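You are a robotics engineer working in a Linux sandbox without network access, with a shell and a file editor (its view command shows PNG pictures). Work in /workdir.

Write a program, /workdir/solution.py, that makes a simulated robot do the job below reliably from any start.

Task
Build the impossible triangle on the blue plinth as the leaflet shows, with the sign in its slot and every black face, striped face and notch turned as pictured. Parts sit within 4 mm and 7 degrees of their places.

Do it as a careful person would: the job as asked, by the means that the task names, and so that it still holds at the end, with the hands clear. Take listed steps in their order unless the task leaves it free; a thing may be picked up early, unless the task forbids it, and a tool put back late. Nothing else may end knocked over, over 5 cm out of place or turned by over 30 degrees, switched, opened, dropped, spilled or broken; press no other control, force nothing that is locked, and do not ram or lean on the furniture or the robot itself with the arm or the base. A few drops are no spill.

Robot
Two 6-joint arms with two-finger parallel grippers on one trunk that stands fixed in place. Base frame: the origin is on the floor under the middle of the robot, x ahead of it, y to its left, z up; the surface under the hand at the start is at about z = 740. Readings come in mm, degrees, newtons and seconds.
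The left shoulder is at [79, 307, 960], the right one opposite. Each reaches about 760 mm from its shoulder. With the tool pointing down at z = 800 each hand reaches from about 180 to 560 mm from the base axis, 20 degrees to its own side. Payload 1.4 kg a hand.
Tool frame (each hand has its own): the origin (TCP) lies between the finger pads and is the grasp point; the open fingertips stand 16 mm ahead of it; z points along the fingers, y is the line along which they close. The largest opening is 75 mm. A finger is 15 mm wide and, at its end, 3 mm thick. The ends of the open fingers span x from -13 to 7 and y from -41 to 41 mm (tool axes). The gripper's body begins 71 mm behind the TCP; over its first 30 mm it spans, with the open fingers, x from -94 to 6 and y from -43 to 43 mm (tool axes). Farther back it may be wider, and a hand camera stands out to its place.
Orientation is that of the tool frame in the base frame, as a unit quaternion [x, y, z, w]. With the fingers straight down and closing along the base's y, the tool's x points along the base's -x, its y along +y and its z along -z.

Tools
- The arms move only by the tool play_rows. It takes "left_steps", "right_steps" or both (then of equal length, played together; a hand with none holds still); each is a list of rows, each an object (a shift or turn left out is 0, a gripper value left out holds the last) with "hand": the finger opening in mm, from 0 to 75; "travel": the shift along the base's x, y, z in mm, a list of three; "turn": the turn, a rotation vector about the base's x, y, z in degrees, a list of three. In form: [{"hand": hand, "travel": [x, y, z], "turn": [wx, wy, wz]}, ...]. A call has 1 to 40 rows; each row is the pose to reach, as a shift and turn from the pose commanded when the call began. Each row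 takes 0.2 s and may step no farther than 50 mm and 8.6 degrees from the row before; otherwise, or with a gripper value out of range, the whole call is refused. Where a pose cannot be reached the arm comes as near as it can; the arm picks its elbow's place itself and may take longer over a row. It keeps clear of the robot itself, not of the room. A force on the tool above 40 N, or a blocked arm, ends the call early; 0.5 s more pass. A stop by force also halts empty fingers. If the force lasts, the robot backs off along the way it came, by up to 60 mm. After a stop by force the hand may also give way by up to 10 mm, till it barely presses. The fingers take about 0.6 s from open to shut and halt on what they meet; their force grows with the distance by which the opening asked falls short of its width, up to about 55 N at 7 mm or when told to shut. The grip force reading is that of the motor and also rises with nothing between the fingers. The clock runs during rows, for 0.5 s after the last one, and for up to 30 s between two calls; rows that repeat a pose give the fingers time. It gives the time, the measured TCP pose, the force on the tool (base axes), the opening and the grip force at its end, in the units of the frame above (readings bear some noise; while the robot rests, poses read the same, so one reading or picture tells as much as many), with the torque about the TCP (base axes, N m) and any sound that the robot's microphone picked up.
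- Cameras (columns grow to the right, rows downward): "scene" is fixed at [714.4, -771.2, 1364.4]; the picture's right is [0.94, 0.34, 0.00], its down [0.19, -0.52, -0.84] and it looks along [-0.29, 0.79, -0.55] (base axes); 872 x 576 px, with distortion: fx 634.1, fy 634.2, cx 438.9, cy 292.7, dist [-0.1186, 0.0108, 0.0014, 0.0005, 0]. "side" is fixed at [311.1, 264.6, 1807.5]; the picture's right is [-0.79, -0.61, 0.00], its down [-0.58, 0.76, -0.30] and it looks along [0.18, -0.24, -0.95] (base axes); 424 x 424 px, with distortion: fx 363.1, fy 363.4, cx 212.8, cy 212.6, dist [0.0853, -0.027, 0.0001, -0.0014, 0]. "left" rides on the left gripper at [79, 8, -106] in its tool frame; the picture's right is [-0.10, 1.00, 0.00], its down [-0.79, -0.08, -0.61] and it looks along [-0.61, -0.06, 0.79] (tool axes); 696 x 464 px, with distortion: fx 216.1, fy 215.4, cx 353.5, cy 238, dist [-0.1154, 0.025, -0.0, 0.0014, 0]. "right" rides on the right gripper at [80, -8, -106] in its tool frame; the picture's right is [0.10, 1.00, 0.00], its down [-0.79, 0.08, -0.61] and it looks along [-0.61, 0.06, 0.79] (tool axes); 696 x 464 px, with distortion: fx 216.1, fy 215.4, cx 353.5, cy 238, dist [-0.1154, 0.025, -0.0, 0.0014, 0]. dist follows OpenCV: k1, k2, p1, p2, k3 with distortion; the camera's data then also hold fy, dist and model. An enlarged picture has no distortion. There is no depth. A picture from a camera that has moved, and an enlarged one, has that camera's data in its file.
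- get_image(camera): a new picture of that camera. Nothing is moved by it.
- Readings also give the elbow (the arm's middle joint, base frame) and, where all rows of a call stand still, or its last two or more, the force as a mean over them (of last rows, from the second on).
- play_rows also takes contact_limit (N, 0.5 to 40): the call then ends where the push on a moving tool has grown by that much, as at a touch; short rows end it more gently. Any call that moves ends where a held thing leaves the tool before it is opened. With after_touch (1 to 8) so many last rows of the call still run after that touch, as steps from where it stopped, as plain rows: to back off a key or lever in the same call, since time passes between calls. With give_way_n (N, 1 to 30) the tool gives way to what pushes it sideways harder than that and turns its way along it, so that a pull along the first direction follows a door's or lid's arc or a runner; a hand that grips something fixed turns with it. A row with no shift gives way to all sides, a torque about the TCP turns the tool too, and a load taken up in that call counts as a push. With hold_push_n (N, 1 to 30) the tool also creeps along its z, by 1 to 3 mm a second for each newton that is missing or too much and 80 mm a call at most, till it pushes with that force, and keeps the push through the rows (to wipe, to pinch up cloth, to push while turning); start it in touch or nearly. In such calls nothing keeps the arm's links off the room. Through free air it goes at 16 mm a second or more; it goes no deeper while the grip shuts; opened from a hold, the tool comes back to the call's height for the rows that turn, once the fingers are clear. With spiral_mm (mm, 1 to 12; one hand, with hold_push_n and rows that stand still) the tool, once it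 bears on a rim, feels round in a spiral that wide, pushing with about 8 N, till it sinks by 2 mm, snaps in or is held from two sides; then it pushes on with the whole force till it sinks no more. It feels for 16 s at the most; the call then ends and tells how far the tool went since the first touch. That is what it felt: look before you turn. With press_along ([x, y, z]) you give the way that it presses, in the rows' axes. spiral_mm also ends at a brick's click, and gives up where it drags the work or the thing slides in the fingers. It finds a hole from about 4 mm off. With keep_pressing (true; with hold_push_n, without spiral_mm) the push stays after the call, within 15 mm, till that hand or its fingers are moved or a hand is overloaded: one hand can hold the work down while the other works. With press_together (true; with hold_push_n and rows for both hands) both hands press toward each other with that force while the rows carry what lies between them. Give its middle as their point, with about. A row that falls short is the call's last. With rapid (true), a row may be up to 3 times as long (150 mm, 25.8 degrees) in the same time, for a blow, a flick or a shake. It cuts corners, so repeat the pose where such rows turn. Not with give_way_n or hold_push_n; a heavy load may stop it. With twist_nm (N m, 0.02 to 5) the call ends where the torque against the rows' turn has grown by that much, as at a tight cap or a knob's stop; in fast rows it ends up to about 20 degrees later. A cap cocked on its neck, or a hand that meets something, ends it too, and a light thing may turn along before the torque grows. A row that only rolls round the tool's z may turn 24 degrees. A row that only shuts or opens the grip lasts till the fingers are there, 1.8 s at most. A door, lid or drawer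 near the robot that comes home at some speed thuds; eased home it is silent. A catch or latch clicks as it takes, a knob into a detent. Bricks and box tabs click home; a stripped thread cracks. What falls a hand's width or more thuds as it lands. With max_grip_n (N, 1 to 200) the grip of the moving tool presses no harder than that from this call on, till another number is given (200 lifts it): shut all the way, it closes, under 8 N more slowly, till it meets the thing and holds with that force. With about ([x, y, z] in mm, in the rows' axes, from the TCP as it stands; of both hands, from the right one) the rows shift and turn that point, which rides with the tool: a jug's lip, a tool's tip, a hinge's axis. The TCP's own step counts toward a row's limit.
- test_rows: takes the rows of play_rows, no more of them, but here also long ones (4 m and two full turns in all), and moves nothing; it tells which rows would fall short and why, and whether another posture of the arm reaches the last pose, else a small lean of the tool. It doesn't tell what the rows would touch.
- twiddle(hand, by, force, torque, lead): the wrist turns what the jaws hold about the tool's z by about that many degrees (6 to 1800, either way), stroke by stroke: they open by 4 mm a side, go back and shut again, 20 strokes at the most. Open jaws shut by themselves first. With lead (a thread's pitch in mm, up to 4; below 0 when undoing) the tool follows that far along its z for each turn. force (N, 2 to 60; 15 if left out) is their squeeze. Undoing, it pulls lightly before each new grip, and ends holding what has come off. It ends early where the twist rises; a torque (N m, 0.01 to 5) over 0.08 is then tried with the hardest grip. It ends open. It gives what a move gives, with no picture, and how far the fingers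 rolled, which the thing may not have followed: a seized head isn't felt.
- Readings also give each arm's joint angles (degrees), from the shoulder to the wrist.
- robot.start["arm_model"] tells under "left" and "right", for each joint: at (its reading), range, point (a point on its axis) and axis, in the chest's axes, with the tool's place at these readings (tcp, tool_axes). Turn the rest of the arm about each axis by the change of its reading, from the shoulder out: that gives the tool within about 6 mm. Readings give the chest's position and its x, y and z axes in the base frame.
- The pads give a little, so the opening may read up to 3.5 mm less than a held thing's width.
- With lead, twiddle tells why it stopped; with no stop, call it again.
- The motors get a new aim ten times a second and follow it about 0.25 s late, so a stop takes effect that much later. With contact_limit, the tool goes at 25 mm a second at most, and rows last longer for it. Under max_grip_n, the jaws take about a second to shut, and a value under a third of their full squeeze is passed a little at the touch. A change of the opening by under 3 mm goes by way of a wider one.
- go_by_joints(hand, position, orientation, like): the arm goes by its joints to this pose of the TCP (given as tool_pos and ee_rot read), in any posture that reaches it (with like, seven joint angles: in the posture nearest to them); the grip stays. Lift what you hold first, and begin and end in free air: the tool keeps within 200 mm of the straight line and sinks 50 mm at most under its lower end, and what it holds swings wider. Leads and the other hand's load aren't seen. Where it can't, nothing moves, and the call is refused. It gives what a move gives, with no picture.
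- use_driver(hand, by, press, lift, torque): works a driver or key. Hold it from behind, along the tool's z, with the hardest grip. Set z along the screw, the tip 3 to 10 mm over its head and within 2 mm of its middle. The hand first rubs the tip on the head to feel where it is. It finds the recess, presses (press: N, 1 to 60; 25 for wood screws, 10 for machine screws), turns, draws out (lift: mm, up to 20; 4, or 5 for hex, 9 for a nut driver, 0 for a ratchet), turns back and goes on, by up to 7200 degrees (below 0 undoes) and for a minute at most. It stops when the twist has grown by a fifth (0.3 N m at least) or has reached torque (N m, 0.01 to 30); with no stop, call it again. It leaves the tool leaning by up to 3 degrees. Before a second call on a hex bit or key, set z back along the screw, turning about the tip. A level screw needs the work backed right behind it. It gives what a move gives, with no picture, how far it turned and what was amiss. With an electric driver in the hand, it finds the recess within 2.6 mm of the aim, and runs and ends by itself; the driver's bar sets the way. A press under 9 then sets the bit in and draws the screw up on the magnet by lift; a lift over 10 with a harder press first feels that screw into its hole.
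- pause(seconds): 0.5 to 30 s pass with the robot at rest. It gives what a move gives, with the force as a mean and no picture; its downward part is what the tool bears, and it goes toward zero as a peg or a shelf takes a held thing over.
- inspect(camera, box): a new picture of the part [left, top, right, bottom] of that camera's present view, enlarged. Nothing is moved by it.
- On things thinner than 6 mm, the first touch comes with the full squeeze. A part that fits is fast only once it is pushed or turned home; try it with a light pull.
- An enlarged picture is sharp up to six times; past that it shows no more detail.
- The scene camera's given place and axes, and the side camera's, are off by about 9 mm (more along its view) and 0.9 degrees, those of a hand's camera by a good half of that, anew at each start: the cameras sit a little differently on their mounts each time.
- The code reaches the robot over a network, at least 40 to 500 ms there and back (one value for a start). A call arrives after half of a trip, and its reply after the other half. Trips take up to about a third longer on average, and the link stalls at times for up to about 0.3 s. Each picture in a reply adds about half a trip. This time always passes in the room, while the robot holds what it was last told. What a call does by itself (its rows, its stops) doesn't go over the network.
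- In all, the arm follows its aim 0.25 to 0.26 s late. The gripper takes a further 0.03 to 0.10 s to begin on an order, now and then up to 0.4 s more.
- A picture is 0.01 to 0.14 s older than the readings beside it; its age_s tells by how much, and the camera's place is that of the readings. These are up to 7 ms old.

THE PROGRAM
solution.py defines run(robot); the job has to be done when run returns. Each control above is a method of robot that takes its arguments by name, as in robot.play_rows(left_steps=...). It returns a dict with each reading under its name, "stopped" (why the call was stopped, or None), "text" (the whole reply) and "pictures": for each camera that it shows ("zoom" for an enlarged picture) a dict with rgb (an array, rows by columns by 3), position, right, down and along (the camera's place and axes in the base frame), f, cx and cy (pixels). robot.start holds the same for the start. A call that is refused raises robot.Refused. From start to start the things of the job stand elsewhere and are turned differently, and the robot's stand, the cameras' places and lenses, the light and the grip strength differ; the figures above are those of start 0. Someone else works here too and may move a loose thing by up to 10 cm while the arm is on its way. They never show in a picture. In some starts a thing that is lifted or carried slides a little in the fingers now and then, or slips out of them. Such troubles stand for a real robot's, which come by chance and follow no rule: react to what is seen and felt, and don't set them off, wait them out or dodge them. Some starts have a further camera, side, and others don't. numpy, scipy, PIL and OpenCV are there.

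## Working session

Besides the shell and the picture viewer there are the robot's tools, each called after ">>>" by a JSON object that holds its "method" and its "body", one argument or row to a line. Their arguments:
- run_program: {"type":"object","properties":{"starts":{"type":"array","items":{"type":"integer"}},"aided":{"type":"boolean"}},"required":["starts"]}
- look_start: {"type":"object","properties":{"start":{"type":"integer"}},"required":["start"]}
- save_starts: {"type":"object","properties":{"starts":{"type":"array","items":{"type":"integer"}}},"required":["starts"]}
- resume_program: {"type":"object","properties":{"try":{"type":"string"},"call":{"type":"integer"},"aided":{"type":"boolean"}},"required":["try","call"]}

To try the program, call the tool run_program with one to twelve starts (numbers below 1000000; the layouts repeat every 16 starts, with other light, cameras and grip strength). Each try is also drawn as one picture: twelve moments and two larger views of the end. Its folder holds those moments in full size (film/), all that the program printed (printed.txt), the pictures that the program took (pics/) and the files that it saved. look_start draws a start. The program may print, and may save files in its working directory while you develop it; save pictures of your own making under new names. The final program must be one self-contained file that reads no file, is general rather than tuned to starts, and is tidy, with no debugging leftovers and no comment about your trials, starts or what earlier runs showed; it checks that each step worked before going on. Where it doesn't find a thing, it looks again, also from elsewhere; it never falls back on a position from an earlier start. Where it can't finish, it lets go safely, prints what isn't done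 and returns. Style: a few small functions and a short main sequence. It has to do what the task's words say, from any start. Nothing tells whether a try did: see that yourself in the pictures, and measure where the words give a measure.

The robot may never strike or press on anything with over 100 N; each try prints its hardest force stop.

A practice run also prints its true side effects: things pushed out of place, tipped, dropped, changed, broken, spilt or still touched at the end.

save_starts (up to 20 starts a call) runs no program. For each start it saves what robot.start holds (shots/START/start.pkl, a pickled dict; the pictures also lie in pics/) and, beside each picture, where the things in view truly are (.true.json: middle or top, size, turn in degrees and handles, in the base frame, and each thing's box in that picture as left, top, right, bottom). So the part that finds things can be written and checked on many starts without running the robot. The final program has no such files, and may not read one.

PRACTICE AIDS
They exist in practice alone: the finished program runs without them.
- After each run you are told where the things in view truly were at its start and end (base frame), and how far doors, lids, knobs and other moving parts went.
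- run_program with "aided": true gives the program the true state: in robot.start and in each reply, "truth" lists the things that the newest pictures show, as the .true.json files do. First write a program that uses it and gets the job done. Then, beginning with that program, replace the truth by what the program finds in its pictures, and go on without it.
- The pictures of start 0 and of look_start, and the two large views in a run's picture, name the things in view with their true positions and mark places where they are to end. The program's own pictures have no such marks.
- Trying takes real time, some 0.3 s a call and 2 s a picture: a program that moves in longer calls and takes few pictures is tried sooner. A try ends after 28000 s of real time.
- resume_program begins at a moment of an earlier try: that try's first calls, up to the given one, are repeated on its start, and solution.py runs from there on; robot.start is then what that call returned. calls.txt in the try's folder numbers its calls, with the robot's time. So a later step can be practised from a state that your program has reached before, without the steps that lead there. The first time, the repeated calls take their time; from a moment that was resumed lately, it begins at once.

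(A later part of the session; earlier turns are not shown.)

>>> {"method": "run_program", "body": {
  "starts": [9024,9025,9026,9027,9028,9029,9030,9031,9032,9033,9034,9035]
}}

```text
start 9024: the program ran to its end; ended at 705 s after 469 calls; force stops 0; side effects: none; picture: runs/051_start9024/film.png
truly, at the start (base frame, mm): plinth middle [509.0, 24.0, 752.0], turned -131.0 degrees; plain cube middle [341.0, 303.0, 779.0], turned -113.0 degrees; socket cube middle [535.0, -272.0, 779.0], turned 18.0 degrees; plain cube middle [368.0, 367.0, 779.0], turned -23.0 degrees; plain cube middle [468.0, -294.0, 779.0], turned -72.0 degrees; plain cube middle [405.0, 275.0, 779.0], turned -23.0 degrees; plain cube middle [490.0, -360.0, 779.0], turned -72.0 degrees; plain cube middle [466.0, 249.0, 779.0], turned -113.0 degrees; socket cube middle [433.0, 339.0, 779.0], turned -113.0 degrees; notched cube middle [556.0, -339.0, 779.0], turned -72.0 degrees; title sign middle [610.0, -286.0, 768.0], turned -72.0 degrees; cube holder middle [417.0, 308.0, 752.0], turned -113.0 degrees
truly, at the end (base frame, mm): plinth middle [503.0, 28.0, 752.0], turned -129.0 degrees; plain cube middle [493.0, 121.0, 779.0], turned -130.0 degrees; socket cube middle [410.0, 19.0, 823.0], turned 51.0 degrees; plain cube middle [527.0, 93.0, 779.0], turned -130.0 degrees; plain cube middle [466.0, 87.0, 779.0], turned 50.0 degrees; plain cube middle [562.0, 66.0, 779.0], turned -130.0 degrees; plain cube middle [438.0, 53.0, 779.0], turned 50.0 degrees; plain cube middle [596.0, 38.0, 779.0], turned -130.0 degrees; socket cube middle [410.0, 19.0, 779.0], turned -129.0 degrees; notched cube middle [411.0, 18.0, 867.0], turned -129.0 degrees; title sign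 middle [524.0, -51.0, 768.0], turned 51.0 degrees; cube holder middle [417.0, 308.0, 752.0], turned -113.0 degrees; sign holder middle [533.0, -308.0, 752.0], turned -78.0 degrees
The triangle is built.

start 9025: the program ran to its end; ended at 657 s after 414 calls; force stops 0; side effects: none; picture: runs/051_start9025/film.png
truly, at the start (base frame, mm): plinth middle [507.0, 53.0, 752.0], turned -161.0 degrees; plain cube middle [488.0, 218.0, 779.0], turned -89.0 degrees; socket cube middle [449.0, -190.0, 779.0], turned -1.0 degrees; plain cube middle [487.0, 288.0, 779.0], turned 1.0 degrees; plain cube middle [379.0, -188.0, 779.0], turned -91.0 degrees; plain cube middle [558.0, 219.0, 779.0], turned 1.0 degrees; plain cube middle [377.0, -258.0, 779.0], turned -91.0 degrees; plain cube middle [625.0, 220.0, 779.0], turned -89.0 degrees; socket cube middle [557.0, 289.0, 779.0], turned -89.0 degrees; notched cube middle [447.0, -260.0, 779.0], turned -91.0 degrees; title sign middle [515.0, -226.0, 768.0], turned -91.0 degrees; sign holder middle [446.0, -225.0, 752.0], turned -91.0 degrees; cube holder middle [556.0, 254.0, 752.0], turned -89.0 degrees
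truly, at the end (base frame, mm): plinth middle [500.0, 53.0, 752.0], turned -161.0 degrees; plain cube middle [555.0, 95.0, 779.0], turned -162.0 degrees; socket cube middle [416.0, 94.0, 779.0], turned 19.0 degrees; plain cube middle [499.0, 122.0, 779.0], turned 18.0 degrees; plain cube middle [583.0, 11.0, 779.0], turned -161.0 degrees; plain cube middle [541.0, 136.0, 779.0], turned 18.0 degrees; plain cube middle [458.0, 108.0, 779.0], turned -161.0 degrees; plain cube middle [569.0, 53.0, 779.0], turned -162.0 degrees; socket cube middle [416.0, 94.0, 823.0], turned -161.0 degrees; notched cube middle [416.0, 94.0, 867.0], turned -161.0 degrees; title sign middle [475.0, -25.0, 768.0], turned -161.0 degrees; sign holder middle [445.0, -225.0, 752.0], turned -91.0 degrees; cube holder middle [555.0, 254.0, 752.0], turned -89.0 degrees
The triangle is built.

start 9026: the program ran to its end; ended at 592 s after 385 calls; force stops 0; side effects: none; picture: runs/051_start9026/film.png
truly, at the start (base frame, mm): plinth middle [551.0, -6.0, 752.0], turned -135.0 degrees; plain cube middle [385.0, 185.0, 779.0], turned -55.0 degrees; socket cube middle [546.0, -268.0, 779.0], turned -26.0 degrees; plain cube middle [345.0, 242.0, 779.0], turned 35.0 degrees; plain cube middle [483.0, -237.0, 779.0], turned -116.0 degrees; plain cube middle [442.0, 225.0, 779.0], turned 35.0 degrees; plain cube middle [453.0, -300.0, 779.0], turned -116.0 degrees; plain cube middle [497.0, 264.0, 779.0], turned -55.0 degrees; socket cube middle [402.0, 282.0, 779.0], turned -55.0 degrees; notched cube middle [516.0, -331.0, 779.0], turned -116.0 degrees; title sign middle [591.0, -328.0, 768.0], turned -116.0 degrees; cube holder middle [421.0, 253.0, 752.0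], turned -55.0 degrees
truly, at the end (base frame, mm): plinth middle [538.0, -9.0, 752.0], turned -132.0 degrees; plain cube middle [566.0, 54.0, 779.0], turned -132.0 degrees; socket cube middle [444.0, -14.0, 823.0], turned 47.0 degrees; plain cube middle [533.0, 84.0, 779.0], turned 47.0 degrees; plain cube middle [504.0, 52.0, 779.0], turned -132.0 degrees; plain cube middle [598.0, 25.0, 779.0], turned 46.0 degrees; plain cube middle [474.0, 19.0, 779.0], turned -133.0 degrees; plain cube middle [631.0, -5.0, 779.0], turned -132.0 degrees; socket cube middle [444.0, -13.0, 779.0], turned -133.0 degrees; notched cube middle [444.0, -14.0, 867.0], turned -133.0 degrees; title sign middle [554.0, -89.0, 768.0], turned -132.0 degrees; cube holder middle [420.0, 253.0, 752.0], turned -55.0 degrees; sign holder middle [529.0, -298.0, 752.0], turned -116.0 degrees
The triangle is built.

start 9027: the program ran to its end; ended at 840 s after 456 calls; force stops 0; side effects: none; picture: runs/051_start9027/film.png
truly, at the start (base frame, mm): plinth middle [585.0, -2.0, 752.0], turned -134.0 degrees; plain cube middle [345.0, 193.0, 779.0], turned -66.0 degrees; socket cube middle [468.0, -287.0, 779.0], turned -26.0 degrees; plain cube middle [316.0, 257.0, 779.0], turned 24.0 degrees; plain cube middle [405.0, -256.0, 779.0], turned -116.0 degrees; plain cube middle [409.0, 221.0, 779.0], turned 24.0 degrees; plain cube middle [375.0, -319.0, 779.0], turned -116.0 degrees; plain cube middle [470.0, 248.0, 779.0], turned -66.0 degrees; socket cube middle [381.0, 285.0, 779.0], turned -66.0 degrees; notched cube middle [437.0, -350.0, 779.0], turned -116.0 degrees; title sign middle [513.0, -348.0, 768.0], turned -116.0 degrees; cube holder middle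 [393.0, 252.0, 752.0], turned -66.0 degrees; sign holder middle [451.0, -318.0, 752.0], turned -116.0 degrees
truly, at the end (base frame, mm): plinth middle [568.0, 6.0, 752.0], turned -130.0 degrees; plain cube middle [593.0, 70.0, 779.0], turned -130.0 degrees; socket cube middle [475.0, -3.0, 823.0], turned 50.0 degrees; plain cube middle [559.0, 99.0, 779.0], turned 50.0 degrees; plain cube middle [531.0, 65.0, 779.0], turned -131.0 degrees; plain cube middle [627.0, 42.0, 779.0], turned 50.0 degrees; plain cube middle [503.0, 31.0, 779.0], turned -130.0 degrees; plain cube middle [661.0, 14.0, 779.0], turned -130.0 degrees; socket cube middle [475.0, -3.0, 779.0], turned -130.0 degrees; notched cube middle [475.0, -3.0, 867.0], turned -130.0 degrees; title sign middle [588.0, -74.0, 768.0], turned -130.0 degrees; cube holder middle [392.0, 252.0, 752.0], turned -66.0 degrees; sign holder middle [450.0, -317.0, 752.0], turned -116.0 degrees
The triangle is built.

start 9028: the program ran to its end; ended at 678 s after 479 calls; force stops 0; side effects: none; picture: runs/051_start9028/film.png
truly, at the start (base frame, mm): plinth middle [535.0, 12.0, 752.0], turned -119.0 degrees; plain cube middle [395.0, 196.0, 779.0], turned -75.0 degrees; socket cube middle [509.0, -286.0, 779.0], turned -11.0 degrees; plain cube middle [377.0, 264.0, 779.0], turned 15.0 degrees; plain cube middle [440.0, -273.0, 779.0], turned -101.0 degrees; plain cube middle [462.0, 215.0, 779.0], turned 15.0 degrees; plain cube middle [427.0, -342.0, 779.0], turned -101.0 degrees; plain cube middle [527.0, 232.0, 779.0], turned -75.0 degrees; socket cube middle [444.0, 282.0, 779.0], turned -75.0 degrees; notched cube middle [496.0, -355.0, 779.0], turned -101.0 degrees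; title sign middle [569.0, -333.0, 768.0], turned -101.0 degrees; cube holder middle [451.0, 248.0, 752.0], turned -75.0 degrees; sign holder middle [501.0, -320.0, 752.0], turned -101.0 degrees
truly, at the end (base frame, mm): plinth middle [527.0, 8.0, 752.0], turned -118.0 degrees; plain cube middle [538.0, 77.0, 779.0], turned -118.0 degrees; socket cube middle [438.0, -19.0, 823.0], turned 62.0 degrees; plain cube middle [499.0, 97.0, 779.0], turned 62.0 degrees; plain cube middle [479.0, 58.0, 779.0], turned -118.0 degrees; plain cube middle [577.0, 57.0, 779.0], turned 61.0 degrees; plain cube middle [458.0, 19.0, 779.0], turned -118.0 degrees; plain cube middle [616.0, 36.0, 779.0], turned -118.0 degrees; socket cube middle [438.0, -20.0, 779.0], turned -118.0 degrees; notched cube middle [438.0, -20.0, 867.0], turned -118.0 degrees; title sign middle [564.0, -65.0, 768.0], turned -117.0 degrees; cube holder middle [451.0, 248.0, 752.0], turned -75.0 degrees; sign holder middle [496.0, -319.0, 752.0], turned -103.0 degrees
The triangle is built.

start 9029: the program ran to its end; ended at 668 s after 453 calls; force stops 0; side effects: none; picture: runs/051_start9029/film.png
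truly, at the start (base frame, mm): plinth middle [542.0, 1.0, 752.0], turned -128.0 degrees; plain cube middle [479.0, 301.0, 779.0], turned -98.0 degrees; socket cube middle [387.0, -259.0, 779.0], turned 20.0 degrees; plain cube middle [489.0, 370.0, 779.0], turned -8.0 degrees; plain cube middle [321.0, -283.0, 779.0], turned -70.0 degrees; plain cube middle [548.0, 291.0, 779.0], turned -8.0 degrees; plain cube middle [344.0, -349.0, 779.0], turned -70.0 degrees; plain cube middle [614.0, 281.0, 779.0], turned -98.0 degrees; socket cube middle [558.0, 360.0, 779.0], turned -98.0 degrees; notched cube middle [410.0, -325.0, 779.0], turned -70.0 degrees; title sign middle [462.0, -270.0, 768.0], turned -70.0 degrees; sign holder middle [397.0, -293.0, 752.0], turned -70.0 degrees; cube holder middle [551.0, 326.0, 752.0], turned -98.0 degrees
truly, at the end (base frame, mm): plinth middle [537.0, 3.0, 752.0], turned -127.0 degrees; plain cube middle [559.0, 69.0, 779.0], turned -126.0 degrees; socket cube middle [444.0, -10.0, 779.0], turned 53.0 degrees; plain cube middle [629.0, 16.0, 779.0], turned -127.0 degrees; plain cube middle [497.0, 60.0, 779.0], turned 53.0 degrees; plain cube middle [523.0, 95.0, 779.0], turned 53.0 degrees; plain cube middle [471.0, 25.0, 779.0], turned 54.0 degrees; plain cube middle [594.0, 43.0, 779.0], turned -127.0 degrees; socket cube middle [444.0, -10.0, 823.0], turned -127.0 degrees; notched cube middle [445.0, -11.0, 867.0], turned -127.0 degrees; title sign middle [560.0, -75.0, 768.0], turned 53.0 degrees; sign holder middle [394.0, -296.0, 752.0], turned -71.0 degrees; cube holder middle [550.0, 326.0, 752.0], turned -98.0 degrees
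The triangle is built.

start 9030: the program ran to its end; ended at 716 s after 468 calls; force stops 0; side effects: none; picture: runs/051_start9030/film.png
truly, at the start (base frame, mm): plinth middle [522.0, -6.0, 752.0], turned -150.0 degrees; plain cube middle [402.0, 350.0, 779.0], turned -111.0 degrees; socket cube middle [503.0, -271.0, 779.0], turned 3.0 degrees; plain cube middle [427.0, 415.0, 779.0], turned -21.0 degrees; plain cube middle [434.0, -274.0, 779.0], turned -87.0 degrees; plain cube middle [467.0, 325.0, 779.0], turned -21.0 degrees; plain cube middle [437.0, -344.0, 779.0], turned -87.0 degrees; plain cube middle [530.0, 301.0, 779.0], turned -111.0 degrees; socket cube middle [492.0, 390.0, 779.0], turned -111.0 degrees; notched cube middle [507.0, -341.0, 779.0], turned -87.0 degrees; title sign middle [572.0, -303.0, 768.0], turned -87.0 degrees; cube holder middle [478.0, 358.0, 752.0], turned -111.0 degrees; sign holder middle [503.0, -306.0, 752.0], turned -87.0 degrees
truly, at the end (base frame, mm): plinth middle [518.0, -4.0, 752.0], turned -150.0 degrees; plain cube middle [541.0, 87.0, 779.0], turned -150.0 degrees; socket cube middle [427.0, 20.0, 779.0], turned 30.0 degrees; plain cube middle [563.0, 49.0, 779.0], turned -149.0 degrees; plain cube middle [465.0, 42.0, 779.0], turned -150.0 degrees; plain cube middle [503.0, 64.0, 779.0], turned 31.0 degrees; plain cube middle [608.0, -27.0, 779.0], turned 31.0 degrees; plain cube middle [585.0, 11.0, 779.0], turned -150.0 degrees; socket cube middle [427.0, 20.0, 823.0], turned -150.0 degrees; notched cube middle [427.0, 20.0, 867.0], turned -150.0 degrees; title sign middle [509.0, -85.0, 768.0], turned 31.0 degrees; cube holder middle [477.0, 358.0, 752.0], turned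 -111.0 degrees; sign holder middle [488.0, -311.0, 752.0], turned -90.0 degrees
The triangle is built.

start 9031: the program ran to its end; ended at 762 s after 422 calls; force stops 0; side effects: none; picture: runs/051_start9031/film.png
truly, at the start (base frame, mm): plinth middle [548.0, 52.0, 752.0], turned -153.0 degrees; plain cube middle [418.0, 292.0, 779.0], turned -118.0 degrees; socket cube middle [389.0, -189.0, 779.0], turned 12.0 degrees; plain cube middle [451.0, 354.0, 779.0], turned -28.0 degrees; plain cube middle [321.0, -204.0, 779.0], turned -78.0 degrees; plain cube middle [480.0, 259.0, 779.0], turned -28.0 degrees; plain cube middle [336.0, -273.0, 779.0], turned -78.0 degrees; plain cube middle [539.0, 228.0, 779.0], turned -118.0 degrees; socket cube middle [512.0, 321.0, 779.0], turned -118.0 degrees; notched cube middle [404.0, -258.0, 779.0], turned -78.0 degrees; title sign middle [462.0, -209.0, 768.0], turned -78.0 degrees; sign holder middle [394.0, -224.0, 752.0], turned -78.0 degrees; cube holder middle [494.0, 291.0, 752.0], turned -118.0 degrees
truly, at the end (base frame, mm): plinth middle [542.0, 56.0, 752.0], turned -152.0 degrees; plain cube middle [570.0, 145.0, 779.0], turned -152.0 degrees; socket cube middle [453.0, 83.0, 779.0], turned 28.0 degrees; plain cube middle [590.0, 106.0, 779.0], turned -153.0 degrees; plain cube middle [531.0, 124.0, 779.0], turned 28.0 degrees; plain cube middle [632.0, 28.0, 779.0], turned -152.0 degrees; plain cube middle [492.0, 104.0, 779.0], turned 28.0 degrees; plain cube middle [611.0, 67.0, 779.0], turned -152.0 degrees; socket cube middle [453.0, 83.0, 823.0], turned -152.0 degrees; notched cube middle [454.0, 83.0, 867.0], turned -152.0 degrees; title sign middle [531.0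, -25.0, 768.0], turned -152.0 degrees; sign holder middle [390.0, -220.0, 752.0], turned -79.0 degrees; cube holder middle [494.0, 291.0, 752.0], turned -118.0 degrees
The triangle is built.

start 9032: the program ran to its end; ended at 689 s after 414 calls; force stops 0; side effects: none; picture: runs/051_start9032/film.png
truly, at the start (base frame, mm): plinth middle [497.0, 21.0, 752.0], turned -135.0 degrees; plain cube middle [483.0, 292.0, 779.0], turned -77.0 degrees; socket cube middle [491.0, -246.0, 779.0], turned -33.0 degrees; plain cube middle [468.0, 360.0, 779.0], turned 13.0 degrees; plain cube middle [432.0, -208.0, 779.0], turned -123.0 degrees; plain cube middle [552.0, 308.0, 779.0], turned 13.0 degrees; plain cube middle [394.0, -267.0, 779.0], turned -123.0 degrees; plain cube middle [617.0, 323.0, 779.0], turned -77.0 degrees; socket cube middle [536.0, 376.0, 779.0], turned -77.0 degrees; notched cube middle [453.0, -305.0, 779.0], turned -123.0 degrees; title sign middle [528.0, -312.0, 768.0], turned -123.0 degrees; sign holder middle [470.0, -275.0, 752.0], turned -123.0 degrees; cube holder middle [542.0, 341.0, 752.0], turned -77.0 degrees
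truly, at the end (base frame, mm): plinth middle [491.0, 26.0, 752.0], turned -135.0 degrees; plain cube middle [522.0, 88.0, 779.0], turned -135.0 degrees; socket cube middle [398.0, 26.0, 779.0], turned 45.0 degrees; plain cube middle [491.0, 119.0, 779.0], turned 45.0 degrees; plain cube middle [585.0, 26.0, 779.0], turned -135.0 degrees; plain cube middle [460.0, 88.0, 779.0], turned 45.0 degrees; plain cube middle [429.0, 57.0, 779.0], turned -135.0 degrees; plain cube middle [553.0, 57.0, 779.0], turned -136.0 degrees; socket cube middle [398.0, 26.0, 823.0], turned -136.0 degrees; notched cube middle [398.0, 26.0, 867.0], turned -136.0 degrees; title sign middle [504.0, -55.0, 768.0], turned -135.0 degrees; sign holder middle [469.0, -274.0, 752.0], turned -123.0 degrees; cube holder middle [541.0, 341.0, 752.0], turned -77.0 degrees
The triangle is built.

start 9033: the program ran to its end; ended at 684 s after 453 calls; force stops 0; side effects: none; picture: runs/051_start9033/film.png
truly, at the start (base frame, mm): plinth middle [533.0, 17.0, 752.0], turned -131.0 degrees; plain cube middle [499.0, 304.0, 779.0], turned -53.0 degrees; socket cube middle [477.0, -248.0, 779.0], turned 32.0 degrees; plain cube middle [457.0, 360.0, 779.0], turned 37.0 degrees; plain cube middle [417.0, -285.0, 779.0], turned -58.0 degrees; plain cube middle [555.0, 346.0, 779.0], turned 37.0 degrees; plain cube middle [454.0, -344.0, 779.0], turned -58.0 degrees; plain cube middle [608.0, 386.0, 779.0], turned -53.0 degrees; socket cube middle [513.0, 402.0, 779.0], turned -53.0 degrees; notched cube middle [513.0, -307.0, 779.0], turned -58.0 degrees; title sign middle [552.0, -242.0, 768.0], turned -58.0 degrees; sign holder middle [493.0, -279.0, 752.0], turned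 -58.0 degrees; cube holder middle [532.0, 373.0, 752.0], turned -53.0 degrees
truly, at the end (base frame, mm): plinth middle [531.0, 30.0, 752.0], turned -131.0 degrees; plain cube middle [558.0, 95.0, 779.0], turned -131.0 degrees; socket cube middle [438.0, 24.0, 779.0], turned 49.0 degrees; plain cube middle [525.0, 124.0, 779.0], turned 49.0 degrees; plain cube middle [467.0, 57.0, 779.0], turned 48.0 degrees; plain cube middle [591.0, 66.0, 779.0], turned 48.0 degrees; plain cube middle [496.0, 90.0, 779.0], turned 49.0 degrees; plain cube middle [624.0, 37.0, 779.0], turned -132.0 degrees; socket cube middle [438.0, 24.0, 823.0], turned -131.0 degrees; notched cube middle [438.0, 24.0, 867.0], turned -131.0 degrees; title sign middle [549.0, -49.0, 768.0], turned 48.0 degrees; sign holder middle [490.0, -280.0, 752.0], turned -59.0 degrees; cube holder middle [531.0, 372.0, 752.0], turned -53.0 degrees
The triangle is built.

start 9034: the program ran to its end; ended at 792 s after 462 calls; force stops 0; side effects: none; picture: runs/051_start9034/film.png
truly, at the start (base frame, mm): plinth middle [583.0, 16.0, 752.0], turned -129.0 degrees; plain cube middle [433.0, 260.0, 779.0], turned -80.0 degrees; socket cube middle [466.0, -166.0, 779.0], turned -4.0 degrees; plain cube middle [421.0, 329.0, 779.0], turned 10.0 degrees; plain cube middle [396.0, -160.0, 779.0], turned -94.0 degrees; plain cube middle [502.0, 272.0, 779.0], turned 10.0 degrees; plain cube middle [391.0, -230.0, 779.0], turned -94.0 degrees; plain cube middle [568.0, 284.0, 779.0], turned -80.0 degrees; socket cube middle [490.0, 341.0, 779.0], turned -80.0 degrees; notched cube middle [461.0, -235.0, 779.0], turned -94.0 degrees; title sign middle [530.0, -206.0, 768.0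], turned -94.0 degrees; sign holder middle [461.0, -200.0, 752.0], turned -94.0 degrees; cube holder middle [494.0, 306.0, 752.0], turned -80.0 degrees
truly, at the end (base frame, mm): plinth middle [581.0, 24.0, 752.0], turned -127.0 degrees; plain cube middle [602.0, 90.0, 779.0], turned -127.0 degrees; socket cube middle [488.0, 11.0, 823.0], turned 53.0 degrees; plain cube middle [567.0, 117.0, 779.0], turned 53.0 degrees; plain cube middle [541.0, 82.0, 779.0], turned -127.0 degrees; plain cube middle [638.0, 64.0, 779.0], turned 53.0 degrees; plain cube middle [515.0, 46.0, 779.0], turned -127.0 degrees; plain cube middle [673.0, 38.0, 779.0], turned -127.0 degrees; socket cube middle [488.0, 11.0, 779.0], turned -127.0 degrees; notched cube middle [488.0, 11.0, 867.0], turned -127.0 degrees; title sign middle [605.0, -54.0, 768.0], turned -127.0 degrees; cube holder middle [493.0, 306.0, 752.0], turned -80.0 degrees; sign holder middle [462.0, -199.0, 752.0], turned -95.0 degrees
The triangle is built.

start 9035: the program ran to its end; ended at 695 s after 423 calls; force stops 0; side effects: none; picture: runs/051_start9035/film.png
truly, at the start (base frame, mm): plinth middle [549.0, 48.0, 752.0], turned -129.0 degrees; plain cube middle [348.0, 348.0, 779.0], turned -119.0 degrees; socket cube middle [371.0, -229.0, 779.0], turned 37.0 degrees; plain cube middle [382.0, 409.0, 779.0], turned -29.0 degrees; plain cube middle [315.0, -271.0, 779.0], turned -53.0 degrees; plain cube middle [410.0, 314.0, 779.0], turned -29.0 degrees; plain cube middle [357.0, -327.0, 779.0], turned -53.0 degrees; plain cube middle [468.0, 282.0, 779.0], turned -119.0 degrees; socket cube middle [444.0, 375.0, 779.0], turned -119.0 degrees; notched cube middle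 [413.0, -285.0, 779.0], turned -53.0 degrees; title sign middle [445.0, -216.0, 768.0], turned -53.0 degrees; sign holder middle [390.0, -258.0, 752.0], turned -53.0 degrees; cube holder middle [425.0, 346.0, 752.0], turned -119.0 degrees
truly, at the end (base frame, mm): plinth middle [542.0, 54.0, 752.0], turned -129.0 degrees; plain cube middle [532.0, 147.0, 779.0], turned -129.0 degrees; socket cube middle [449.0, 44.0, 779.0], turned 51.0 degrees; plain cube middle [566.0, 119.0, 779.0], turned -129.0 degrees; plain cube middle [477.0, 79.0, 779.0], turned 51.0 degrees; plain cube middle [601.0, 92.0, 779.0], turned -130.0 degrees; plain cube middle [504.0, 113.0, 779.0], turned 51.0 degrees; plain cube middle [635.0, 64.0, 779.0], turned -130.0 degrees; socket cube middle [449.0, 44.0, 823.0], turned -129.0 degrees; notched cube middle [449.0, 44.0, 867.0], turned -129.0 degrees; title sign middle [563.0, -25.0, 768.0], turned 51.0 degrees; cube holder middle [424.0, 346.0, 752.0], turned -119.0 degrees; sign holder middle [388.0, -258.0, 752.0], turned -52.0 degrees
The triangle is built.
```

```bash
cd /workdir && cat /tmp/check.py; cat > /tmp/r051.txt <<'EOF'
9024 509 24 503 28 -129 493 121 779 -130 410 19 823 51 527 93 779 -130 466 87 779 50 562 66 779 -130 438 53 779 50 596 38 779 -130 410 19 779 -129 411 18 867 -129 524 -51 768 51
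9025 507 53 500 53 -161 555 95 779 -162 416 94 779 19 499 122 779 18 583 11 779 -161 541 136 779 18 458 108 779 -161 569 53 779 -162 416 94 823 -161 416 94 867 -161 475 -25 768 -161
9026 551 -6 538 -9 -132 566 54 779 -132 444 -14 823 47 533 84 779 47 504 52 779 -132 598 25 779 46 474 19 779 -133 631 -5 779 -132 444 -13 779 -133 444 -14 867 -133 554 -89 768 -132
9027 585 -2 568 6 -130 593 70 779 -130 475 -3 823 50 559 99 779 50 531 65 779 -131 627 42 779 50 503 31 779 -130 661 14 779 -130 475 -3 779 -130 475 -3 867 -130 588 -74 768 -130
9028 535 12 527 8 -118 538 77 779 -118 438 -19 823 62 499 97 779 62 479 58 779 -118 577 57 779 61 458 19 779 -118 616 36 779 -118 438 -20 779 -118 438 -20 867 -118 564 -65 768 -117
9029 542 1 537 3 -127 559 69 779 -126 444 -10 779 53 629 16 779 -127 497 60 779 53 523 95 779 53 471 25 779 54 594 43 779 -127 444 -10 823 -127 445 -11 867 -127 560 -75 768 53
9030 522 -6 518 -4 -150 541 87 779 -150 427 20 779 30 563 49 779 -149 465 42 779 -150 503 64 779 31 608 -27 779 31 585 11 779 -150 427 20 823 -150 427 20 867 -150 509 -85 768 31
9031 548 52 542 56 -152 570 145 779 -152 453 83 779 28 590 106 779 -153 531 124 779 28 632 28 779 -152 492 104 779 28 611 67 779 -152 453 83 823 -152 454 83 867 -152 531 -25 768 -152
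9032 497 21 491 26 -135 522 88 779 -135 398 26 779 45 491 119 779 45 585 26 779 -135 460 88 779 45 429 57 779 -135 553 57 779 -136 398 26 823 -136 398 26 867 -136 504 -55 768 -135
9033 533 17 531 30 -131 558 95 779 -131 438 24 779 49 525 124 779 49 467 57 779 48 591 66 779 48 496 90 779 49 624 37 779 -132 438 24 823 -131 438 24 867 -131 549 -49 768 48
9034 583 16 581 24 -127 602 90 779 -127 488 11 823 53 567 117 779 53 541 82 779 -127 638 64 779 53 515 46 779 -127 673 38 779 -127 488 11 779 -127 488 11 867 -127 605 -54 768 -127
9035 549 48 542 54 -129 532 147 779 -129 449 44 779 51 566 119 779 -129 477 79 779 51 601 92 779 -130 504 113 779 51 635 64 779 -130 449 44 823 -129 449 44 867 -129 563 -25 768 51
EOF
python3 /tmp/check.py < /tmp/r051.txt; for d in runs/051_*; do echo $d $(grep -c . $d/printed.txt) $(grep -c -i thud $d/calls.txt); done; cmp solution.py final_e.py && echo same
```

```text
import numpy as np,sys
def check(name,home,pl,parts):
    a=np.radians(pl[2]);R=np.array([[np.cos(a),np.sin(a)],[-np.sin(a),np.cos(a)]])
    seats={'p':[(-66,y,779) for y in(-66,-22,22,66)]+[(x,-66,779) for x in(-22,22)],'s':[(66,-66,779),(66,-66,823)],'n':[(66,-66,867)],'t':[(48,66,768)]}
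    wd=wa=0
    for k,(x,y,z,t) in zip('pspppppsnt',parts):
        p=np.append(R@(np.array([x,y])-pl[:2]),z);d=[np.linalg.norm(p-s) for s in seats[k]];i=int(np.argmin(d));seats[k].pop(i)
        m=360 if k=='n' else 180;wd=max(wd,d[i]);wa=max(wa,abs((t-pl[2]+m/2)%m-m/2))
    print(name,'worst %.1f mm %.0f deg; plinth %.0f mm from home'%(wd,wa,np.hypot(*(np.array(pl[:2])-home))))
for l in sys.stdin:
    v=list(map(float,l.split()));check(int(v[0]),v[1:3],v[3:6],np.reshape(v[6:],(10,4)))
9024 worst 0.9 mm 1 deg; plinth 7 mm from home
9025 worst 1.4 mm 1 deg; plinth 7 mm from home
9026 worst 1.2 mm 2 deg; plinth 13 mm from home
9027 worst 0.9 mm 1 deg; plinth 19 mm from home
9028 worst 1.3 mm 1 deg; plinth 9 mm from home
9029 worst 1.1 mm 1 deg; plinth 5 mm from home
9030 worst 1.6 mm 1 deg; plinth 4 mm from home
9031 worst 1.3 mm 1 deg; plinth 7 mm from home
9032 worst 0.7 mm 1 deg; plinth 8 mm from home
9033 worst 1.0 mm 1 deg; plinth 13 mm from home
9034 worst 1.2 mm 0 deg; plinth 8 mm from home
9035 worst 0.7 mm 1 deg; plinth 9 mm from home
runs/051_start9024 1 0
runs/051_start9025 1 0
runs/051_start9026 1 0
runs/051_start9027 1 0
runs/051_start9028 1 0
runs/051_start9029 1 0
runs/051_start9030 1 0
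runs/051_start9031 1 0
runs/051_start9032 1 0
runs/051_start9033 1 0
runs/051_start9034 1 0
runs/051_start9035 1 0
same
```

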